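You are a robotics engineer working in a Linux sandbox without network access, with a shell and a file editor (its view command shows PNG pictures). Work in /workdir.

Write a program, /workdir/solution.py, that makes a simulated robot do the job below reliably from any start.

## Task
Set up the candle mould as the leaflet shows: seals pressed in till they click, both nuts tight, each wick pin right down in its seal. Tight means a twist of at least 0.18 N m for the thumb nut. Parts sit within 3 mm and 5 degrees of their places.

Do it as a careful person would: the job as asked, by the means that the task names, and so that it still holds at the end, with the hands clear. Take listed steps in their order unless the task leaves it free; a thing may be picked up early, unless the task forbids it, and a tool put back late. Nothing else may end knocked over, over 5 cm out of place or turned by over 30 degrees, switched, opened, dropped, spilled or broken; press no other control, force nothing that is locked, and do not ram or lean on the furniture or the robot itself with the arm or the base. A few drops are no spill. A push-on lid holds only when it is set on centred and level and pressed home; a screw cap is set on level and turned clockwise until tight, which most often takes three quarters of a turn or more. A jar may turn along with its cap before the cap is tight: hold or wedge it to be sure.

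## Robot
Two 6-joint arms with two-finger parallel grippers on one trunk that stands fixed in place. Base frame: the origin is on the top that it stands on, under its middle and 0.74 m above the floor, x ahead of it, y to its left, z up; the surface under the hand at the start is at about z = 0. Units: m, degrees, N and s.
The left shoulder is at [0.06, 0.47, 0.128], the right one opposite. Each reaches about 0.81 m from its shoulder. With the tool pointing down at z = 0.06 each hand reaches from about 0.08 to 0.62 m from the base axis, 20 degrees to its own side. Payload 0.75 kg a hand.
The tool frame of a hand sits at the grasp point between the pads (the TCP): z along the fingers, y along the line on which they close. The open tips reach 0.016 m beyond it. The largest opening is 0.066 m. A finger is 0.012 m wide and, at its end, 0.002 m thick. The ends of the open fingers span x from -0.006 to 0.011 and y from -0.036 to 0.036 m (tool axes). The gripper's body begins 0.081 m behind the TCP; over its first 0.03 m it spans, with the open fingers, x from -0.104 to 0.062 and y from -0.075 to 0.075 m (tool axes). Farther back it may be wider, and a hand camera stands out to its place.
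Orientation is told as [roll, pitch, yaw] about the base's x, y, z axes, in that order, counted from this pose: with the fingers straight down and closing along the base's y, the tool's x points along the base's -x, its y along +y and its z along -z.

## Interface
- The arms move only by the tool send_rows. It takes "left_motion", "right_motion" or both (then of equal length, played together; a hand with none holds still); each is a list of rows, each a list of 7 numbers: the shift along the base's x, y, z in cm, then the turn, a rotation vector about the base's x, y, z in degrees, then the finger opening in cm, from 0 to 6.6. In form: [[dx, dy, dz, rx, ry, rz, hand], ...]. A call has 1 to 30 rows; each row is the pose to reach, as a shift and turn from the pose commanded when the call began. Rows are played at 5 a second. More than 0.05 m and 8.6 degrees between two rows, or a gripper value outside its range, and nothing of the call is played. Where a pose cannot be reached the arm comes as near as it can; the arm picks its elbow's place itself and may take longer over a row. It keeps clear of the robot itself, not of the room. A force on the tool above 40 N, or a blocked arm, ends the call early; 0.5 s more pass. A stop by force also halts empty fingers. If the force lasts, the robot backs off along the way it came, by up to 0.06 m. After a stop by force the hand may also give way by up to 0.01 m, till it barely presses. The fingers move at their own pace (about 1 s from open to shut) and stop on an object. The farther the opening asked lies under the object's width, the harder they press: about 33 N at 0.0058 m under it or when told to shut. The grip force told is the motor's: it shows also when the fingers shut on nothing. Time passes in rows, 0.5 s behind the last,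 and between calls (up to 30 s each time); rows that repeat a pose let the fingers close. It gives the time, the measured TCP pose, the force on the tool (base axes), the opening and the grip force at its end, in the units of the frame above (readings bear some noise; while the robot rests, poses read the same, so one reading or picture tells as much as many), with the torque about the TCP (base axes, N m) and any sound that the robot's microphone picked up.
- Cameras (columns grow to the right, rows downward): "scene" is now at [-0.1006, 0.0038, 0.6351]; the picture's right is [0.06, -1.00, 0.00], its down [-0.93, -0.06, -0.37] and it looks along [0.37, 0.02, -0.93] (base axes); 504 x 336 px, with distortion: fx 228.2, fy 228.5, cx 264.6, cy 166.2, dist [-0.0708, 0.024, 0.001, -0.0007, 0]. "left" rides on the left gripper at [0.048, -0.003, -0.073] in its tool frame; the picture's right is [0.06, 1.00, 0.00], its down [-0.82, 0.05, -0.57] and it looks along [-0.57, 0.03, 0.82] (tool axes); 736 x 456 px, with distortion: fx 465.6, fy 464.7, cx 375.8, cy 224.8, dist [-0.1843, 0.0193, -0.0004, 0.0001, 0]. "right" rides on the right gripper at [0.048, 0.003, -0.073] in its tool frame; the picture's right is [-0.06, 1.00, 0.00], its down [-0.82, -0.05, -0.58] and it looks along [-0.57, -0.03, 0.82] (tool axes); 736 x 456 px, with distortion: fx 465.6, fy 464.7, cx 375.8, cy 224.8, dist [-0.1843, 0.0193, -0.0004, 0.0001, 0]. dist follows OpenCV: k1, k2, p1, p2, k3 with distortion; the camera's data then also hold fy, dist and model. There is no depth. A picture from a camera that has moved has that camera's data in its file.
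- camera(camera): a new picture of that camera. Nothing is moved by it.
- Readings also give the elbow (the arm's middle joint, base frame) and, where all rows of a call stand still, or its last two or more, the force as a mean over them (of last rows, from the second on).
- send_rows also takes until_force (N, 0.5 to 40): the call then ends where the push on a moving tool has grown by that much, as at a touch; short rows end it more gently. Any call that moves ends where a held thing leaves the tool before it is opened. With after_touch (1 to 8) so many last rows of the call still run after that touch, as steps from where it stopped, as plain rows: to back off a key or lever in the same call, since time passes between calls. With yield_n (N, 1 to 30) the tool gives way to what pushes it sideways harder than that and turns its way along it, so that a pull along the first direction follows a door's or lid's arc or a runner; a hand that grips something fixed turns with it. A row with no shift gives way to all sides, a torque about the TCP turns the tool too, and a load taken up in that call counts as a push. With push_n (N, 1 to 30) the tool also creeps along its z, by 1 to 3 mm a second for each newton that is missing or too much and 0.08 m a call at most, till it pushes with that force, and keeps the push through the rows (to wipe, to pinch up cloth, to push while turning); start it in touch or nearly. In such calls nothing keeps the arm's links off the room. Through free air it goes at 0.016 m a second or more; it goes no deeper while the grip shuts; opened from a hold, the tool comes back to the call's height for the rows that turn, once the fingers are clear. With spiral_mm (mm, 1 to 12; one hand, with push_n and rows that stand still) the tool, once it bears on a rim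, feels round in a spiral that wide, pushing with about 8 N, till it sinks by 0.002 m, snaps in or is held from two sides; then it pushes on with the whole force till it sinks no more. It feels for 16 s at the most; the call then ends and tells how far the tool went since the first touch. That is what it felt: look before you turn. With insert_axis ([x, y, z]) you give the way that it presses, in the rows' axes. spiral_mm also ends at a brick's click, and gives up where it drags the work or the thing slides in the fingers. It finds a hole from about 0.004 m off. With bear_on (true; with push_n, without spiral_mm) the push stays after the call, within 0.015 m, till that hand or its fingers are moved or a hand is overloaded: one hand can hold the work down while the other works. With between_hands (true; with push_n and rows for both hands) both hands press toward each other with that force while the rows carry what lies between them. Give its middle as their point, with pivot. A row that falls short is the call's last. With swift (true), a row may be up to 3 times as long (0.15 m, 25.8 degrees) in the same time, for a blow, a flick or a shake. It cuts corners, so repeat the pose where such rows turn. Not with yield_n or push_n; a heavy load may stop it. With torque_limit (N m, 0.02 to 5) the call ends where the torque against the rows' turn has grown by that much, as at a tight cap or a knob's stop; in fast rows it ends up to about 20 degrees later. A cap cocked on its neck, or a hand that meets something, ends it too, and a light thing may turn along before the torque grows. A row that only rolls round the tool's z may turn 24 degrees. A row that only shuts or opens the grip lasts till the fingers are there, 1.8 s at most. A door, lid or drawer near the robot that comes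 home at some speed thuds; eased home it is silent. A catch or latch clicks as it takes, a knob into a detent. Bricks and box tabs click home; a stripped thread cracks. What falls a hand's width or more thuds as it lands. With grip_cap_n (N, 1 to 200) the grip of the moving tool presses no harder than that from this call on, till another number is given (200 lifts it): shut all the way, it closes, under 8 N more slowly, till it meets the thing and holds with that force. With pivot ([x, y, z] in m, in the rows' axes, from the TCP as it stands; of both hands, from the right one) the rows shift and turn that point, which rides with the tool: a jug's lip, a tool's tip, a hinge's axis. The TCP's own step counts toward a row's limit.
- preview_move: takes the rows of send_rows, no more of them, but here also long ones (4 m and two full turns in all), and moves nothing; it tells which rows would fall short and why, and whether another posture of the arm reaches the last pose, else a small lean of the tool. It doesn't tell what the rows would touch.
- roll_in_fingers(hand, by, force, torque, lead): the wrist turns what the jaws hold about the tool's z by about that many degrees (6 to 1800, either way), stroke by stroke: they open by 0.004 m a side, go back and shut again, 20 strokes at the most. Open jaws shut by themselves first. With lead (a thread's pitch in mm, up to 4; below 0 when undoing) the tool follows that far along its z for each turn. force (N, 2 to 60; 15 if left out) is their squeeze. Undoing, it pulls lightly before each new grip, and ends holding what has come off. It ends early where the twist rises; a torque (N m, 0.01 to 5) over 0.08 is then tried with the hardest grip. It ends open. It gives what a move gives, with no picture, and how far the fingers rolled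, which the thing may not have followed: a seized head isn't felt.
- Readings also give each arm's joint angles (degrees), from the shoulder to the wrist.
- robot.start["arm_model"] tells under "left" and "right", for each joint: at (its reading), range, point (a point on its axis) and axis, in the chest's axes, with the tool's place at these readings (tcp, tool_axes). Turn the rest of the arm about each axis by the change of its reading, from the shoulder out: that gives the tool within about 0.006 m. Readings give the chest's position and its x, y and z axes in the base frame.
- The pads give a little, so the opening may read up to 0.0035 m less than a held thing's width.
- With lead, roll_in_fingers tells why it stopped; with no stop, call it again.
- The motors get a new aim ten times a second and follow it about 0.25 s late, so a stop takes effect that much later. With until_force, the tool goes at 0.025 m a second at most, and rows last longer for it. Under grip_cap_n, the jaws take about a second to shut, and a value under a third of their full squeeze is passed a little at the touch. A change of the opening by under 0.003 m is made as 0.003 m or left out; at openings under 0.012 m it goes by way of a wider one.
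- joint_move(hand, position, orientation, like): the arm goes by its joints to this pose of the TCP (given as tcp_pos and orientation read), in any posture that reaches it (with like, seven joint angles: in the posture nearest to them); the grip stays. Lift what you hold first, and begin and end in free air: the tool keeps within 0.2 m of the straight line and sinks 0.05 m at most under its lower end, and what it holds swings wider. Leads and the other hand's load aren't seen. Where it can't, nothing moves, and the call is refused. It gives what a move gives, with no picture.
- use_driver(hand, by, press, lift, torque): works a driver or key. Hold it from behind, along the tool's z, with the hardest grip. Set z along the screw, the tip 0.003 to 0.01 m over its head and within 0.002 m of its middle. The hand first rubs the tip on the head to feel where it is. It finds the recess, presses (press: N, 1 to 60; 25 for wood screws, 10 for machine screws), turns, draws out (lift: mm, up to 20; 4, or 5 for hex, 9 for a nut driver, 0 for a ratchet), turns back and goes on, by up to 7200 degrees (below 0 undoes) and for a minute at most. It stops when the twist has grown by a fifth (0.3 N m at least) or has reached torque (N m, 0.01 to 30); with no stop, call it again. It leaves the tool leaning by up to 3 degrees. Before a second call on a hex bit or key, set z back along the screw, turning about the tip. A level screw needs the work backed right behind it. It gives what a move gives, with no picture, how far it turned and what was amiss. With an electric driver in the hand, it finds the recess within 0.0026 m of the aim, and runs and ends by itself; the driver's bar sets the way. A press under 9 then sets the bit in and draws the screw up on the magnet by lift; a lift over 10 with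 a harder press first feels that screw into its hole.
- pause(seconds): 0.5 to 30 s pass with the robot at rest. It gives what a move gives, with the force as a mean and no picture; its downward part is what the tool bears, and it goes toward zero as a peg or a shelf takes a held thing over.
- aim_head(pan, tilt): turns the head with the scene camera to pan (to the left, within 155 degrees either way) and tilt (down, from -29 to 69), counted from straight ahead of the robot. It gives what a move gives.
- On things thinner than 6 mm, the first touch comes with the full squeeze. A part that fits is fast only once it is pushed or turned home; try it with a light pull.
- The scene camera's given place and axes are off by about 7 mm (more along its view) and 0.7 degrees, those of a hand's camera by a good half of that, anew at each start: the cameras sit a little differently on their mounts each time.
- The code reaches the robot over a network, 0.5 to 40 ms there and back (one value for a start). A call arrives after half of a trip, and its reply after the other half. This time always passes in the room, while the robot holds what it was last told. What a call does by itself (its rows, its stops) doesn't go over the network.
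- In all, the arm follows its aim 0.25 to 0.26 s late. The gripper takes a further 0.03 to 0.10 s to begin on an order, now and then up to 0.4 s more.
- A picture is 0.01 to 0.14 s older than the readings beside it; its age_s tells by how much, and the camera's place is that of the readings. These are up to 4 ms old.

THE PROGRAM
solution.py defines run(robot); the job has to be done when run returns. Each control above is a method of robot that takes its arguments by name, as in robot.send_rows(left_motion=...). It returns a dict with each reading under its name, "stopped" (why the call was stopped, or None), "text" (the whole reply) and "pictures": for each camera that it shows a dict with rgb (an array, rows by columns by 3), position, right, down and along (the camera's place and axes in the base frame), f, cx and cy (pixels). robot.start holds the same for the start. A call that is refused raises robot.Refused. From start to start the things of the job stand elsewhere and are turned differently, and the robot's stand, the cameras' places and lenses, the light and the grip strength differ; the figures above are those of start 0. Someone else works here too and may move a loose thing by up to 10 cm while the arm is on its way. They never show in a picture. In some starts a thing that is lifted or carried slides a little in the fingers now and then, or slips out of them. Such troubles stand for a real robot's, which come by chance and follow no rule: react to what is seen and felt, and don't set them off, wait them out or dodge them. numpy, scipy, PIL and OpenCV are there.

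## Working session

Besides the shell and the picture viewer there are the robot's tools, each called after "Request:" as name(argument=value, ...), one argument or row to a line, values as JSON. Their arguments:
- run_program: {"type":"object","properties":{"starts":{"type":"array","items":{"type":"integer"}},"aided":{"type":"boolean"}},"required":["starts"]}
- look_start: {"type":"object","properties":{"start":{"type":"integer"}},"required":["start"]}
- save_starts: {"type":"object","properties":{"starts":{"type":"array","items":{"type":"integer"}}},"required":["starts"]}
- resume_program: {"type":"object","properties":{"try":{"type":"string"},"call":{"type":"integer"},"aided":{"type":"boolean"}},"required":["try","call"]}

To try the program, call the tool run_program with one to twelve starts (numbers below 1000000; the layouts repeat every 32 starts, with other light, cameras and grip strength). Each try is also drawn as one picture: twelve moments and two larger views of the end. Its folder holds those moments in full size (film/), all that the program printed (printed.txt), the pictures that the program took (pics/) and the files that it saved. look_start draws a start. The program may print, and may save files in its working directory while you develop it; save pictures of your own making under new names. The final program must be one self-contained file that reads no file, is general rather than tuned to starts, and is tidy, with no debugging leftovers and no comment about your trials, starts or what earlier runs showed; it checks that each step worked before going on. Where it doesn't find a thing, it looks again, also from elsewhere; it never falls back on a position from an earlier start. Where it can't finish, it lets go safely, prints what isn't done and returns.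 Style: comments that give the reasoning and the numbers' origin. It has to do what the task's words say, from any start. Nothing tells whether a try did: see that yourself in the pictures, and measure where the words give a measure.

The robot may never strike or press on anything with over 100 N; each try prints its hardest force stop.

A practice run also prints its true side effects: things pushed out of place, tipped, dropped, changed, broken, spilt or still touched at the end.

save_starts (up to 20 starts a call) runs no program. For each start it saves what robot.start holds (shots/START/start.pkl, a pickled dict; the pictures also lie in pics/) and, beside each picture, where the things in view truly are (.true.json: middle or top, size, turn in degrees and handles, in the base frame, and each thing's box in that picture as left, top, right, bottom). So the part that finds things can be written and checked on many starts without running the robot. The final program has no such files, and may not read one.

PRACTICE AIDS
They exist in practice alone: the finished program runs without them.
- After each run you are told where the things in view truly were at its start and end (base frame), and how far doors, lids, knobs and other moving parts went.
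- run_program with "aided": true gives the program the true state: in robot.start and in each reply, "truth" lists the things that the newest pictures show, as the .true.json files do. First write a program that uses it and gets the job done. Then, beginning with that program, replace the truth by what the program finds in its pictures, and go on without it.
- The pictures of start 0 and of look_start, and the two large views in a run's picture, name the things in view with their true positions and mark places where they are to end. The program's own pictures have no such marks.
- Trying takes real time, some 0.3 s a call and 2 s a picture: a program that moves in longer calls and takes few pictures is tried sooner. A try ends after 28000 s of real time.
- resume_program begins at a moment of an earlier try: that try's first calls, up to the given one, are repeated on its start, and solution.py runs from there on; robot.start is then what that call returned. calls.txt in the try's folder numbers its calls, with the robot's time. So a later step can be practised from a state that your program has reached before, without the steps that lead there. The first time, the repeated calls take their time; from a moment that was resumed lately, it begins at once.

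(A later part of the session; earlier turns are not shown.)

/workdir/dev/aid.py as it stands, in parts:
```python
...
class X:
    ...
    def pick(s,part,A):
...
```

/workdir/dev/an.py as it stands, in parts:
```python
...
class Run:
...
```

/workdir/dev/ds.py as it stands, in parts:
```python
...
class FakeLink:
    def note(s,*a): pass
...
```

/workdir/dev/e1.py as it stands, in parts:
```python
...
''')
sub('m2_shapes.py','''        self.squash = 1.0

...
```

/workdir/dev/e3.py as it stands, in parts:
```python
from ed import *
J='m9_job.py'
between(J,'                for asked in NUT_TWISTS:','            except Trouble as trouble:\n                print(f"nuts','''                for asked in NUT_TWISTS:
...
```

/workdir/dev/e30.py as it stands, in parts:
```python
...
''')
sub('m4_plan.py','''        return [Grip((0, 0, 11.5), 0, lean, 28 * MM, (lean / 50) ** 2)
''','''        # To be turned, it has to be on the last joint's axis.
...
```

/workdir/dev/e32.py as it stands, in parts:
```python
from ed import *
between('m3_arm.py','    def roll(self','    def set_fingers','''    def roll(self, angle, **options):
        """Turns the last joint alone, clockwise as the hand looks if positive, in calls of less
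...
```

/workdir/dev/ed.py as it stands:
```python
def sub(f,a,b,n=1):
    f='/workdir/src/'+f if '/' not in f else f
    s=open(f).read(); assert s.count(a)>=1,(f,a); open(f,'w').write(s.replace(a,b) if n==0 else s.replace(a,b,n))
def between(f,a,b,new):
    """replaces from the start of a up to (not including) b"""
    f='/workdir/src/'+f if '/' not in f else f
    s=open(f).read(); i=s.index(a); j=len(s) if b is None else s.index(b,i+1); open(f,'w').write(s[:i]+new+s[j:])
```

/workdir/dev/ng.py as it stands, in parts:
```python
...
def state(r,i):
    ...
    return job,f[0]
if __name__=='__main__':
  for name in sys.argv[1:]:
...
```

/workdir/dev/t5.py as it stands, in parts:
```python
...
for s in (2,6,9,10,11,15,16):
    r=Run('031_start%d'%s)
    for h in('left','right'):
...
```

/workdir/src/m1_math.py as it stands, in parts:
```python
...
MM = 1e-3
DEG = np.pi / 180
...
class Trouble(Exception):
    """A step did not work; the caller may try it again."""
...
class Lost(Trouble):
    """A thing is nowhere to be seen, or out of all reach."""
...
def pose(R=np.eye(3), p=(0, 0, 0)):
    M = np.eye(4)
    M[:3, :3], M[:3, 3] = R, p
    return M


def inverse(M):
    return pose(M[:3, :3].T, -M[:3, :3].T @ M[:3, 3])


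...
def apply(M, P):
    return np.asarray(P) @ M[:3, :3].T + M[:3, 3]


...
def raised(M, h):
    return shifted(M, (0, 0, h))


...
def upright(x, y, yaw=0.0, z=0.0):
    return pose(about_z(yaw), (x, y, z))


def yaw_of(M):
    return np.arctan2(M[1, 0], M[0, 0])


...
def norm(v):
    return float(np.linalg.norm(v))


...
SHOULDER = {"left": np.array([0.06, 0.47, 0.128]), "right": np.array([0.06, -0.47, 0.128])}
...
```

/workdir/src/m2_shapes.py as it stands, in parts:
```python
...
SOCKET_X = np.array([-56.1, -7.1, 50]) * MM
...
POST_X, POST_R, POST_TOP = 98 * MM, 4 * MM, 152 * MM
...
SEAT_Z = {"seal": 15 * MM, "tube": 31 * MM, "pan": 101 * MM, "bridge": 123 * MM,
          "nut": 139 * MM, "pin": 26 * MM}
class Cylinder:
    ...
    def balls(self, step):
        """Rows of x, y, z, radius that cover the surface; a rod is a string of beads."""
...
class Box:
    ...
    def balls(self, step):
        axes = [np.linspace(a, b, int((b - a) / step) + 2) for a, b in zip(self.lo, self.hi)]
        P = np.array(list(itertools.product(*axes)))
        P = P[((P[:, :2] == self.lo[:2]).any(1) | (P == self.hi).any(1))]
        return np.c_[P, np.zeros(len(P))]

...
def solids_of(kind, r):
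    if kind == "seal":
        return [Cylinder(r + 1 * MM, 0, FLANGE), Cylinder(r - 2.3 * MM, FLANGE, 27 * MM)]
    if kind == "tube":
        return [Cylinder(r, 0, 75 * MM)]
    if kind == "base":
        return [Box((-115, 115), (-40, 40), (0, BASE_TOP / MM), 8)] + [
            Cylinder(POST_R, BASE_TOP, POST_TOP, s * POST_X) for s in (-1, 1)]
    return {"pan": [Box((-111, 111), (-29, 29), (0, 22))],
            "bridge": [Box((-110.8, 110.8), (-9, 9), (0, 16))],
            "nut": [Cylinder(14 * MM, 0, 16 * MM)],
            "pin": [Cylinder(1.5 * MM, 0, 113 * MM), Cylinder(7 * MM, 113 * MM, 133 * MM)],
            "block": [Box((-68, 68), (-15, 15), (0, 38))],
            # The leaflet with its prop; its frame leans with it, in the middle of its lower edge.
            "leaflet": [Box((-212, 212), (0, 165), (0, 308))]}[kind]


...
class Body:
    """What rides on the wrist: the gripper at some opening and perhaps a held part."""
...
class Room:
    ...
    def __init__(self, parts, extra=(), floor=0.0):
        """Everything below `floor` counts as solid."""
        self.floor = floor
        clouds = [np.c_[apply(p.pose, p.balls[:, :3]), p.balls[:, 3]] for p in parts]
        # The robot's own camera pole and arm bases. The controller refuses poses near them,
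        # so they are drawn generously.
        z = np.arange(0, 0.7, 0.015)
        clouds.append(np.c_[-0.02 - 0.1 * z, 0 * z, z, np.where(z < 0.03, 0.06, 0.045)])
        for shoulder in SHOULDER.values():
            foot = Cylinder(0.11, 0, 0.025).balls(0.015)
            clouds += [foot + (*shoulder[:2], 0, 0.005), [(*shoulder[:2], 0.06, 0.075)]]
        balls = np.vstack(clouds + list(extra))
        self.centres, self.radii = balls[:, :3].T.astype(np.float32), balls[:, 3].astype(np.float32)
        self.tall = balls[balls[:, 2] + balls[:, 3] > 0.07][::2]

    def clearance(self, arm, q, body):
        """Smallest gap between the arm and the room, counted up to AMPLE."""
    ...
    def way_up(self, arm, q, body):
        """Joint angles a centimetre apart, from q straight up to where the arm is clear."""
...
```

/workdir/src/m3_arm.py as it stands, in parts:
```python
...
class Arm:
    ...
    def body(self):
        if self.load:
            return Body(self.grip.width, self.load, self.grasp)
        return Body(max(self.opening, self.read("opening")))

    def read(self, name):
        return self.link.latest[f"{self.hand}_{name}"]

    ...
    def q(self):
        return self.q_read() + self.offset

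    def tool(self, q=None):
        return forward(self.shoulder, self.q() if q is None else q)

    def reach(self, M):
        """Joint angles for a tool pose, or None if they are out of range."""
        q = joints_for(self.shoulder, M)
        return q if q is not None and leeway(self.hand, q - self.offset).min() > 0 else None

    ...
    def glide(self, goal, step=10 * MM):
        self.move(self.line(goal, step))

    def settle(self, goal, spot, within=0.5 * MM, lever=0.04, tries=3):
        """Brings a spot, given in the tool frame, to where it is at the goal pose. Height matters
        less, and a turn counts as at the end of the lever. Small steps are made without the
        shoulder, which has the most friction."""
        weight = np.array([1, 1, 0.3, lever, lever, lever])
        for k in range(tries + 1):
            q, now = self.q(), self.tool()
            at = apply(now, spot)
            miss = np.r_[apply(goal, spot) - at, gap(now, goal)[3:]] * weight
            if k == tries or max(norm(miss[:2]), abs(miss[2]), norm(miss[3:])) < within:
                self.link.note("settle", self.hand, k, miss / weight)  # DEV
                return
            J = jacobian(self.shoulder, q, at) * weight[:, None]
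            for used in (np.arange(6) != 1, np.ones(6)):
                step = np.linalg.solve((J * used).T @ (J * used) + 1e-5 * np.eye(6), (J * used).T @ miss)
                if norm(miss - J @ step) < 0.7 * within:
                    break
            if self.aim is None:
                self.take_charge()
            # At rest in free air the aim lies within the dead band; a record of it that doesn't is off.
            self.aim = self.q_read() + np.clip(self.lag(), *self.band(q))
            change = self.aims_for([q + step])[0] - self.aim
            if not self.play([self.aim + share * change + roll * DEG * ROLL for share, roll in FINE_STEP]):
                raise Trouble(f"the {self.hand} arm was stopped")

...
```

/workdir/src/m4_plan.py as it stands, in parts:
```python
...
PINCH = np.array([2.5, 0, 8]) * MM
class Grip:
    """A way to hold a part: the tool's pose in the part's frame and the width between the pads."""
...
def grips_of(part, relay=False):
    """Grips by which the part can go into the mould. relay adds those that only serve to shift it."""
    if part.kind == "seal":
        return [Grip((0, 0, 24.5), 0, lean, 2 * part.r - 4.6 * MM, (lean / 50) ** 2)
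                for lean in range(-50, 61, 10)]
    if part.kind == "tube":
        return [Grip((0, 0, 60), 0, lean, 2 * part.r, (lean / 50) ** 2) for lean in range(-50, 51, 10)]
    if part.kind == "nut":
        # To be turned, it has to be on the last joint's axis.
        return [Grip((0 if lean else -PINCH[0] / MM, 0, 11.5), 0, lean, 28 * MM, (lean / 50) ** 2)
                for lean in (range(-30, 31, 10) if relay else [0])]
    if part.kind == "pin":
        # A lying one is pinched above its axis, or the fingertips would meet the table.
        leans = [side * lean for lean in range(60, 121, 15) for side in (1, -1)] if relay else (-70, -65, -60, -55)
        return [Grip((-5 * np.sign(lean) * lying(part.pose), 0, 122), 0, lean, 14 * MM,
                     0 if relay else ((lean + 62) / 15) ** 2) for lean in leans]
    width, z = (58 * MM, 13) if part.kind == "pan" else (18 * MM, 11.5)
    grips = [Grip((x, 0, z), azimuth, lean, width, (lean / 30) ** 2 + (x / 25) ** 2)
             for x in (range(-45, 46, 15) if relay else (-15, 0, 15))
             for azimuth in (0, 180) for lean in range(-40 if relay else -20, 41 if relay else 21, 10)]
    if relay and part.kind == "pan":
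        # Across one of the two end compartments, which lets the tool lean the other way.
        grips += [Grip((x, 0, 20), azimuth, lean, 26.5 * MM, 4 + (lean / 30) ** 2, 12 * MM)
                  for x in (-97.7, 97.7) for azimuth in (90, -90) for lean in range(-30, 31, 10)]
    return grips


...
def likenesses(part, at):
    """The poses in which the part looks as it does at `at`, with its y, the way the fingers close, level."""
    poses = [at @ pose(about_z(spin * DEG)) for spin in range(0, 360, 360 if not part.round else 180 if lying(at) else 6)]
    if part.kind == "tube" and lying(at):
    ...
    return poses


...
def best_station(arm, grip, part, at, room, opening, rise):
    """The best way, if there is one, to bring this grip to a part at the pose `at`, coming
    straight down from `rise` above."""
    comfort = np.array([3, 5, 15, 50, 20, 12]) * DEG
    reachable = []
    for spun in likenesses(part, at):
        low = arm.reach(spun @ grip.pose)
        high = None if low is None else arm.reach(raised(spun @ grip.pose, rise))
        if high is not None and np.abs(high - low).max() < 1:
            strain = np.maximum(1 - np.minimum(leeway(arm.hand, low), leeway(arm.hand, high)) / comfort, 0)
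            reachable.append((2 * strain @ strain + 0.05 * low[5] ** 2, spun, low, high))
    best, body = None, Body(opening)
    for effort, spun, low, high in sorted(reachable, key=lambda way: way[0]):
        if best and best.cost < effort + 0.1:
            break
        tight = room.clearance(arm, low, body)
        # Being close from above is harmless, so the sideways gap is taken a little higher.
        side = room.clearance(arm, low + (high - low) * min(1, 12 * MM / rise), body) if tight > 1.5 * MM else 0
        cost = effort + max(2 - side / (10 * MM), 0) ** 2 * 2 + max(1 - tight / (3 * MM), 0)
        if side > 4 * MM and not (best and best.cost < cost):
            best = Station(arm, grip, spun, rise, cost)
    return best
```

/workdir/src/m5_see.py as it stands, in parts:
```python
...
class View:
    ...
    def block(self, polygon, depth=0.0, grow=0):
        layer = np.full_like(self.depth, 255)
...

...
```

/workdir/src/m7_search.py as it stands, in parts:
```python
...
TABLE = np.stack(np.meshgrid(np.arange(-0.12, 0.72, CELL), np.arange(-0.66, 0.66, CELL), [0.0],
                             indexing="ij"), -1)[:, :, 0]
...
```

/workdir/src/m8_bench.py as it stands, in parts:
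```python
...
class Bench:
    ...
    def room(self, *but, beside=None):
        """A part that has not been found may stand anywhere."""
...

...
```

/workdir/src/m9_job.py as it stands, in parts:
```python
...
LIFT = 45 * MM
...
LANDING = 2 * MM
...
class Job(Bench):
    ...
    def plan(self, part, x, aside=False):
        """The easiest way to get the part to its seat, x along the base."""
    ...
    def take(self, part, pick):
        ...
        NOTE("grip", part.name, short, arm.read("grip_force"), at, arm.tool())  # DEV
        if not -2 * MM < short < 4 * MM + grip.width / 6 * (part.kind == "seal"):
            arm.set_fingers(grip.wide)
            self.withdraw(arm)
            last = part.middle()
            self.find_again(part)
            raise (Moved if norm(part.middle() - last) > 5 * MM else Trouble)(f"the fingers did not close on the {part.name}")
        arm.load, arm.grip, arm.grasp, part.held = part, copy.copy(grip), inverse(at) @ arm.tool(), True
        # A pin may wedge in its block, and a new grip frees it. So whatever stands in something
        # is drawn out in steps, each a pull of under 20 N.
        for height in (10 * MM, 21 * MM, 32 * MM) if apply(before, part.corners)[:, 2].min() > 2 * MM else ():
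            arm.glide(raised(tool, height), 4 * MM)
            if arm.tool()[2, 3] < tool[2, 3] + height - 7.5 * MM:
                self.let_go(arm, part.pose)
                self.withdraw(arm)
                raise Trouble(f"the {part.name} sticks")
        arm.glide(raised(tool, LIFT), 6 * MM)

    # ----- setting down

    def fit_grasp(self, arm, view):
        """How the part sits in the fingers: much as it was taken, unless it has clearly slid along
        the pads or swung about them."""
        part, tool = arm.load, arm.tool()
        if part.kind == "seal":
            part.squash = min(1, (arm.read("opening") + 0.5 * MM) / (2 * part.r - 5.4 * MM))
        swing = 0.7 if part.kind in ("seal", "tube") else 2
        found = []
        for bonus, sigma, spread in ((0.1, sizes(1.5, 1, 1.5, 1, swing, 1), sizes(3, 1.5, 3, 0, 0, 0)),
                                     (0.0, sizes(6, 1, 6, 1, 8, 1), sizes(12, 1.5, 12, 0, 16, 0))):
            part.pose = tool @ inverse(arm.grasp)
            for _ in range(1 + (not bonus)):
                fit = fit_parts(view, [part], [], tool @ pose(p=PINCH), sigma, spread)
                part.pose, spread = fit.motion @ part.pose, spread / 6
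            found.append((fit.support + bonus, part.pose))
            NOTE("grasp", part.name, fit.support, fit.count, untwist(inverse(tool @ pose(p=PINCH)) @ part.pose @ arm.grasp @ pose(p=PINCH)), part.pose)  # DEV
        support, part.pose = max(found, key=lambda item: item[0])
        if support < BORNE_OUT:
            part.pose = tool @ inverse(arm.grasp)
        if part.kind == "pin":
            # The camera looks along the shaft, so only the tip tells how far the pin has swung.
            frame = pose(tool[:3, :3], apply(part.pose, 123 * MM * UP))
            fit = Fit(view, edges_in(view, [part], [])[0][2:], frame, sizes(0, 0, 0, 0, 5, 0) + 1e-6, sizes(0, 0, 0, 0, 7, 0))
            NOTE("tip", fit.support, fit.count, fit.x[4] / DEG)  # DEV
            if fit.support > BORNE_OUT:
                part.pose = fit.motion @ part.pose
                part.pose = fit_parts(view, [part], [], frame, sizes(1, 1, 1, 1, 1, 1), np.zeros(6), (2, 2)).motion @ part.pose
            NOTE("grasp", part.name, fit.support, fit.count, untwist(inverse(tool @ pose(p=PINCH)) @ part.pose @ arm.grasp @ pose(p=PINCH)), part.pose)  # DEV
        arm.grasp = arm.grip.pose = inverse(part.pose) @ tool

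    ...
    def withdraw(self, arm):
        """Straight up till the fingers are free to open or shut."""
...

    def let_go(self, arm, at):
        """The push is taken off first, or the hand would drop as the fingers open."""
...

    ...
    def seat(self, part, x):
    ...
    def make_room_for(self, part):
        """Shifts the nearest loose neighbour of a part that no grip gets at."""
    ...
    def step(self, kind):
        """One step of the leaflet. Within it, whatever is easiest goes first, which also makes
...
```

View /workdir/v/a.png

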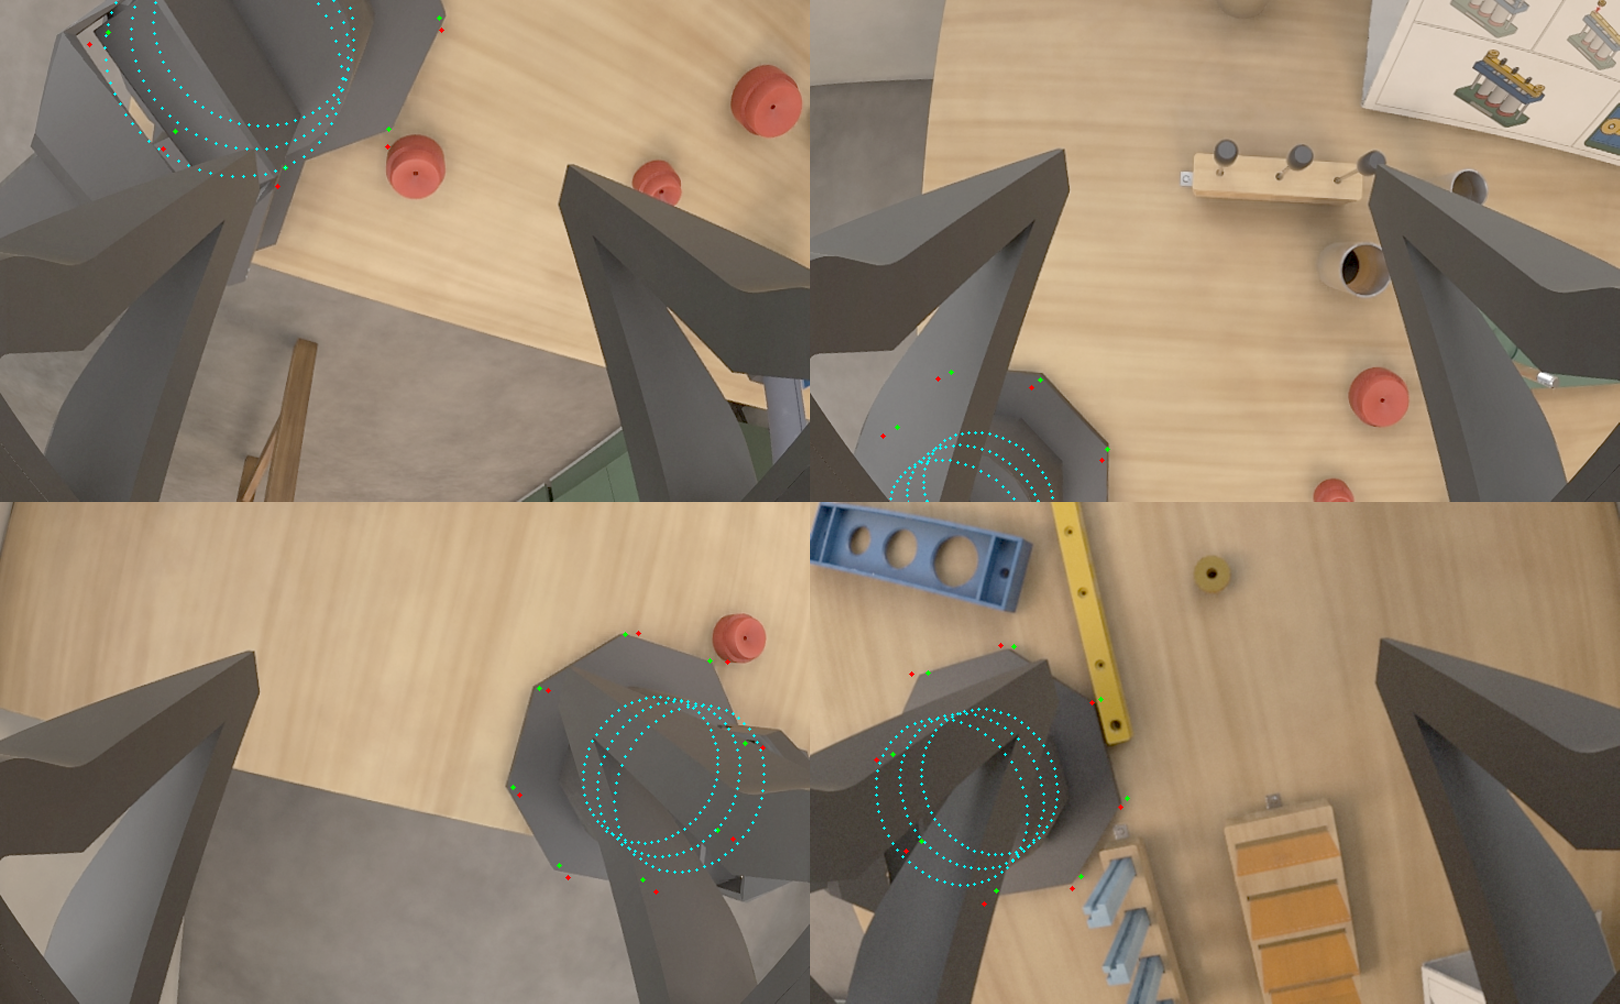

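```bash
cd /workdir && rm -rf src_old11 && cp -r src src_old11 && cd dev && cat > e44.py <<'E'
from ed import *
sub('m2_shapes.py','''"block": [Box((-68, 68), (-15, 15), (0, 38))],''','''"block": [Box((-68, 68), (-15, 15), (0, 45))],''')
sub('m2_shapes.py','''        # The robot's own camera pole and arm bases. The controller refuses poses near them,
        # so they are drawn generously.
''','''        # The robot's own camera pole, and each arm's column on its foot plate. The controller
        # refuses poses near pole and columns, so these are drawn generously.
''')
sub('m2_shapes.py','''            foot = Cylinder(0.11, 0, 0.025).balls(0.015)
            clouds += [foot + (*shoulder[:2], 0, 0.005), [(*shoulder[:2], 0.06, 0.075)]]''','''            plate = Cylinder(0.11, 0, 0.008).balls(0.01)
            clouds += [plate + (*shoulder[:2], 0, 0.003), [(*shoulder[:2], 0.06, 0.075)]]''')
E
cat ed.py; python3 e44.py; cat lib.py | head -30; cat ../build.py
cat > all32.py <<'E'
from ng import *
import multiprocessing
def sim(name):
    r=Run(name); i=next(n[0] for n in r.notes if n[1]=='find' and not n[2]); job,j=state(r,i)
    pins = np.array([p.pose[:2, 3] for p in job.kit if p.kind == "pin"]); along = np.linalg.svd(pins - pins.mean(0))[2][0]
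    job.block.pose = upright(*pins.mean(0), np.arctan2(along[1], along[0]))
    for foot in SHOULDER.values(): job.area &= np.linalg.norm(TABLE[..., :2] - foot[:2], axis=2) > 0.11
    job.area &= np.linalg.norm(TABLE - (-0.02, 0, 0), axis=2) > 0.06
    out=[]; t0=time.time()
    def take(p,pick): job.cur=p
    def put(place): job.cur.pose=raised(place.part_pose,-LANDING); out.append('[shift %s]'%job.cur.name)
    job.take,job.put_down=take,put
    def install(part,x):
        for k in range(6):
            try: p=job.plan(part,x)
            except NoGrip:
                out.append('NOGRIP '+part.name); job.make_room_for(part); continue
            if p.final:
                if p.cost>6: out.append('%s %.1f'%(part.name,p.cost))
                part.pose=job.seat(part,x); part.placed=True; return
            out.append('relay %s %s%d %.1f/%.1f'%(part.name,p.place.arm.hand[0],p.place.grip.lean,p.pick.cost,p.cost)); part.pose=raised(p.place.part_pose,-LANDING)
            job.shunned[part,p.place.arm,p.place.grip.lean]+=1
        raise Lost('loop')
    job.install=install
    try:
        for kind in ('seal','tube','pan','bridge','nut','pin'): job.step(kind)
    except Trouble as t: out.append('FAIL %s'%t)
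    return '%s L%d %.0fs: %s'%(name[-3:],int(name[-3:])%32,time.time()-t0,'; '.join(out))
if __name__=='__main__':
    names=[('039' if s<112 else '040' if s<124 else '042')+'_start%d'%s for s in ([int(a) for a in sys.argv[1:]] or range(100,132))]
    with multiprocessing.Pool(2) as P:
        for o in P.imap(sim,names): print(o,flush=True)
E
OMP_NUM_THREADS=1 OPENBLAS_NUM_THREADS=1 python3 all32.py 128 125
```

```text
def sub(f,a,b,n=1):
    f='/workdir/src/'+f if '/' not in f else f
    s=open(f).read(); assert s.count(a)>=1,(f,a); open(f,'w').write(s.replace(a,b) if n==0 else s.replace(a,b,n))
def between(f,a,b,new):
    """replaces from the start of a up to (not including) b"""
    f='/workdir/src/'+f if '/' not in f else f
    s=open(f).read(); i=s.index(a); j=len(s) if b is None else s.index(b,i+1); open(f,'w').write(s[:i]+new+s[j:])
import glob,sys,json,pickle
sys.path.insert(0,'/workdir')
for f in sorted(glob.glob('/workdir/src/m*.py')): exec(compile(open(f).read(),f,'exec'))
np.set_printoptions(linewidth=200,suppress=True,precision=2)
from sheet import sheet
import sys,glob,re
src='\n\n'.join(open(f).read() for f in sorted(glob.glob('/workdir/src/m*.py')))
if sys.argv[1]=='final':
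    src='\n'.join(l for l in src.split('\n') if not l.endswith('# DEV'))
else:
    src='import os\nos.environ["OPENBLAS_NUM_THREADS"]="1"\n'+src+'\nmain=globals().get("run")\n'+open('/workdir/dev/devtail.py').read()+''.join(open('/workdir/dev/'+f).read() for f in sys.argv[2:])
open('/workdir/solution.py','w').write(src); compile(src,'solution.py','exec'); print(len(src.split('\n')),'lines')
128 L0 17s: medium seal 6.1; relay nut r0 0.5/6.8
125 L29 22s: NOGRIP nut; FAIL the nut can't be got at
```

```bash
cd /workdir/dev && cat > q12.py <<'E'
from ng import *
r=Run('042_start125'); job,j=state(r,360); B=job.base.pose
for p in job.kit:
    if p.kind in('seal','tube'): p.pose=B@upright(SOCKET_X[p.size],0,0,SEAT_Z[p.kind]); p.placed=True
    if p.kind in('pan','bridge'): p.pose=B@upright(0,0,0,SEAT_Z[p.kind]); p.placed=True
N=[p for p in job.kit if p.kind=='nut']; N.sort(key=lambda p:p.pose[1,3]); N[0].pose=B@upright(POST_X,0,0,.14); N[0].placed=True
part=N[1]; room=job.room(part)
print(B[:3,3],yaw_of(B)/DEG,part.pose[:3,3],job.leaflet.pose[:3,3],apply(inverse(B),part.pose[:3,3])*1000)
for arm in job.arms:
  for z,spare in((11.5,16),(14,16),(14,10)):
    for lean in range(-60,61,10):
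        g=Grip((0,0,z),0,lean,28*MM,0,spare*MM); best=None
        for spun in likenesses(part,part.pose):
            lo=arm.reach(spun@g.pose); hi=None if lo is None else arm.reach(raised(spun@g.pose,LIFT))
            if hi is None: continue
            c=room.clearance(arm,lo,Body(g.wide)); s=room.clearance(arm,lo+(hi-lo)*12/45,Body(g.wide))
            if best is None or min(c*2.7,s)>best[0]: best=(min(c*2.7,s),c,s,(lo/DEG).round(0),room.clearance(arm,hi,Body(g.wide)))
        if best and best[0]>0: print('  ',arm.hand,z,spare,g.lean,'%.1f %.1f %s hi %.1f'%(best[1]/MM,best[2]/MM,best[3],best[4]/MM))
E
python3 q12.py
```

```text
[0.31 0.07 0.  ] -90.591410098363 [ 0.39  0.01 -0.  ] [0.48 0.17 0.  ] [51.19 78.27 -0.01]
   left 11.5 16 -40 1.2 7.3 [-41.  46.  67. -43.  69. -78.] hi 6.9
   left 11.5 16 -30 1.3 2.0 [-44.  45.  65. -32.  68. -86.] hi -0.5
   left 11.5 16 -10 2.5 2.9 [-51.  55.  42.  -9.  88. -62.] hi 3.7
   left 11.5 16 40 1.2 3.2 [-41.  46.  67. -43.  69. 102.] hi 3.5
   left 11.5 16 50 1.4 5.1 [-38.  56.  53. -49.  85. 111.] hi 2.6
   left 14 16 -40 3.7 7.3 [-41.  46.  67. -43.  69. -78.] hi 7.6
   left 14 16 -30 1.7 1.6 [-44.  45.  65. -32.  69. -86.] hi -0.8
   left 14 16 -10 2.4 1.0 [-51.  55.  42.  -9.  88. -62.] hi 4.1
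   left 14 16 40 3.7 3.2 [-41.  46.  67. -43.  69. 102.] hi 1.9
   left 14 16 50 3.9 10.3 [-38.  52.  61. -51.  78. 110.] hi 6.1
   left 14 16 60 1.5 8.4 [-36.  55.  61. -60.  82. 115.] hi 13.0
   left 14 10 -40 3.7 7.3 [-41.  46.  67. -43.  69. -78.] hi 7.6
   left 14 10 -30 1.7 1.6 [-44.  45.  65. -32.  69. -86.] hi -0.8
   left 14 10 -10 2.4 1.0 [-51.  55.  42.  -9.  88. -62.] hi 4.1
   left 14 10 40 3.7 3.2 [-41.  46.  67. -43.  69. 102.] hi 1.9
   left 14 10 50 3.9 10.3 [-38.  52.  61. -51.  78. 110.] hi 6.1
   left 14 10 60 1.5 8.4 [-36.  55.  61. -60.  82. 115.] hi 16.0
   right 14 16 60 1.5 6.2 [  40.   42.   88.   81.   51. -118.] hi 2.7
   right 14 10 60 1.5 5.0 [  39.   44.   82.   76.   57. -116.] hi 1.2
```

```bash
cd /workdir/dev && cat > e45.py <<'E'
from ed import *
between('m4_plan.py','''        # To be turned, it has to be on''','''    if part.kind == "pin":''','''        # To be turned, it has to be on the last joint's axis. Leaning fingers pinch higher, to clear the table.
        return [Grip((0, 0, 14) if lean else (-PINCH[0] / MM, 0, 11.5), 0, lean, 28 * MM, (lean / 50) ** 2)
                for lean in (range(-60, 61, 10) if relay else [0])]
''')
sub('m4_plan.py','''        if side > 4 * MM and not (best and best.cost < cost):''','''        if side > 4 * MM and not (best and best.cost < cost) and room.clearance(arm, high, body) > 3 * MM:''')
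between('m9_job.py','''        # A pin may wedge in its block''','''    # ----- setting down''','''        if apply(before, part.corners)[:, 2].min() < 2 * MM:
            return arm.glide(raised(tool, LIFT), 6 * MM)
        # It stands in something. A pin may wedge in its block; put back and gripped anew, it comes free.
        way_out = self.room().way_up(arm, arm.q(), arm.body())
        if not arm.ease(raised(tool, max(LIFT, 0.01 * (len(way_out) - 1)))):
            arm.ease(tool)
            self.let_go(arm, arm.tool() @ inverse(arm.grasp))
            self.withdraw(arm)
            raise Trouble(f"the {part.name} sticks")

''')
sub('m3_arm.py','''    def settle(self, goal''','''    def ease(self, goal):
        """Goes straight up or down a centimetre at a time, which is a force of under 20 N if
        the held part sticks. Returns False if it does."""
        way = goal[2, 3] - self.tool()[2, 3]
        while abs(way) > 10 * MM:
            self.glide(raised(goal, np.sign(way) * 10 * MM - way), 4 * MM)
            way, before = goal[2, 3] - self.tool()[2, 3], way
            self.link.note("ease", self.hand, before / MM, way / MM, self.read("force"))  # DEV
            if abs(way) > abs(before) - 2.5 * MM:
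                return False
        self.glide(goal, 4 * MM)
        return True

    def settle(self, goal''')
E
python3 e45.py; time OMP_NUM_THREADS=1 OPENBLAS_NUM_THREADS=1 python3 all32.py
```

```text
100 L4 29s: relay nut r30 1.0/7.8
101 L5 19s: relay pan r30 2.2/10.8; relay nut r40 0.5/7.6
102 L6 19s: relay nut r-30 0.4/7.5
103 L7 19s: relay nut l20 0.3/6.9
104 L8 17s: relay pan r10 0.1/10.9; relay nut r40 0.5/7.6
105 L9 20s: relay pan r20 1.0/8.7; relay nut r40 0.5/7.6
106 L10 19s: relay pan r20 1.4/9.4; relay nut r30 0.5/7.5
107 L11 23s: relay nut r30 0.6/7.6
108 L12 17s: relay nut r30 0.4/7.3
109 L13 19s: relay nut r40 0.5/7.7
110 L14 29s: relay nut r40 0.5/7.6
111 L15 21s: relay nut r10 0.2/6.8
112 L16 28s: relay pan r10 0.1/10.8; relay nut r20 0.3/6.8
113 L17 20s: relay nut r40 0.5/7.6
114 L18 26s: relay pan r30 0.9/9.2; relay nut r-10 0.2/6.7
115 L19 25s: relay nut r40 0.5/7.8
116 L20 33s: relay nut r40 0.6/7.6
117 L21 22s: relay nut r40 0.5/7.5
118 L22 23s: relay nut r40 0.5/7.6
119 L23 16s: relay nut r30 0.4/7.3
120 L24 17s: relay nut r30 0.4/7.4
121 L25 25s: relay nut l30 0.4/7.1
122 L26 34s: relay nut l10 0.2/6.5; relay nut r-20 0.4/6.9
123 L27 19s: relay nut r40 0.5/7.5
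124 L28 21s: relay pan r-20 0.1/11.1; relay nut r40 0.5/7.6
125 L29 33s: relay nut l50 2.1/9.7
126 L30 32s: relay nut r20 1.4/8.4
127 L31 20s: relay nut r40 0.5/7.6
128 L0 23s: medium seal 6.1; relay nut r10 0.3/6.7
129 L1 28s: relay nut r40 0.5/7.6
130 L2 20s: relay nut r30 0.4/7.8
131 L3 24s: relay nut r0 0.4/7.9
real	6m18.504s
user	12m14.225s
sys	0m1.056s
```

```bash
cd /workdir && python3 build.py dev
```

```text
2480 lines
```

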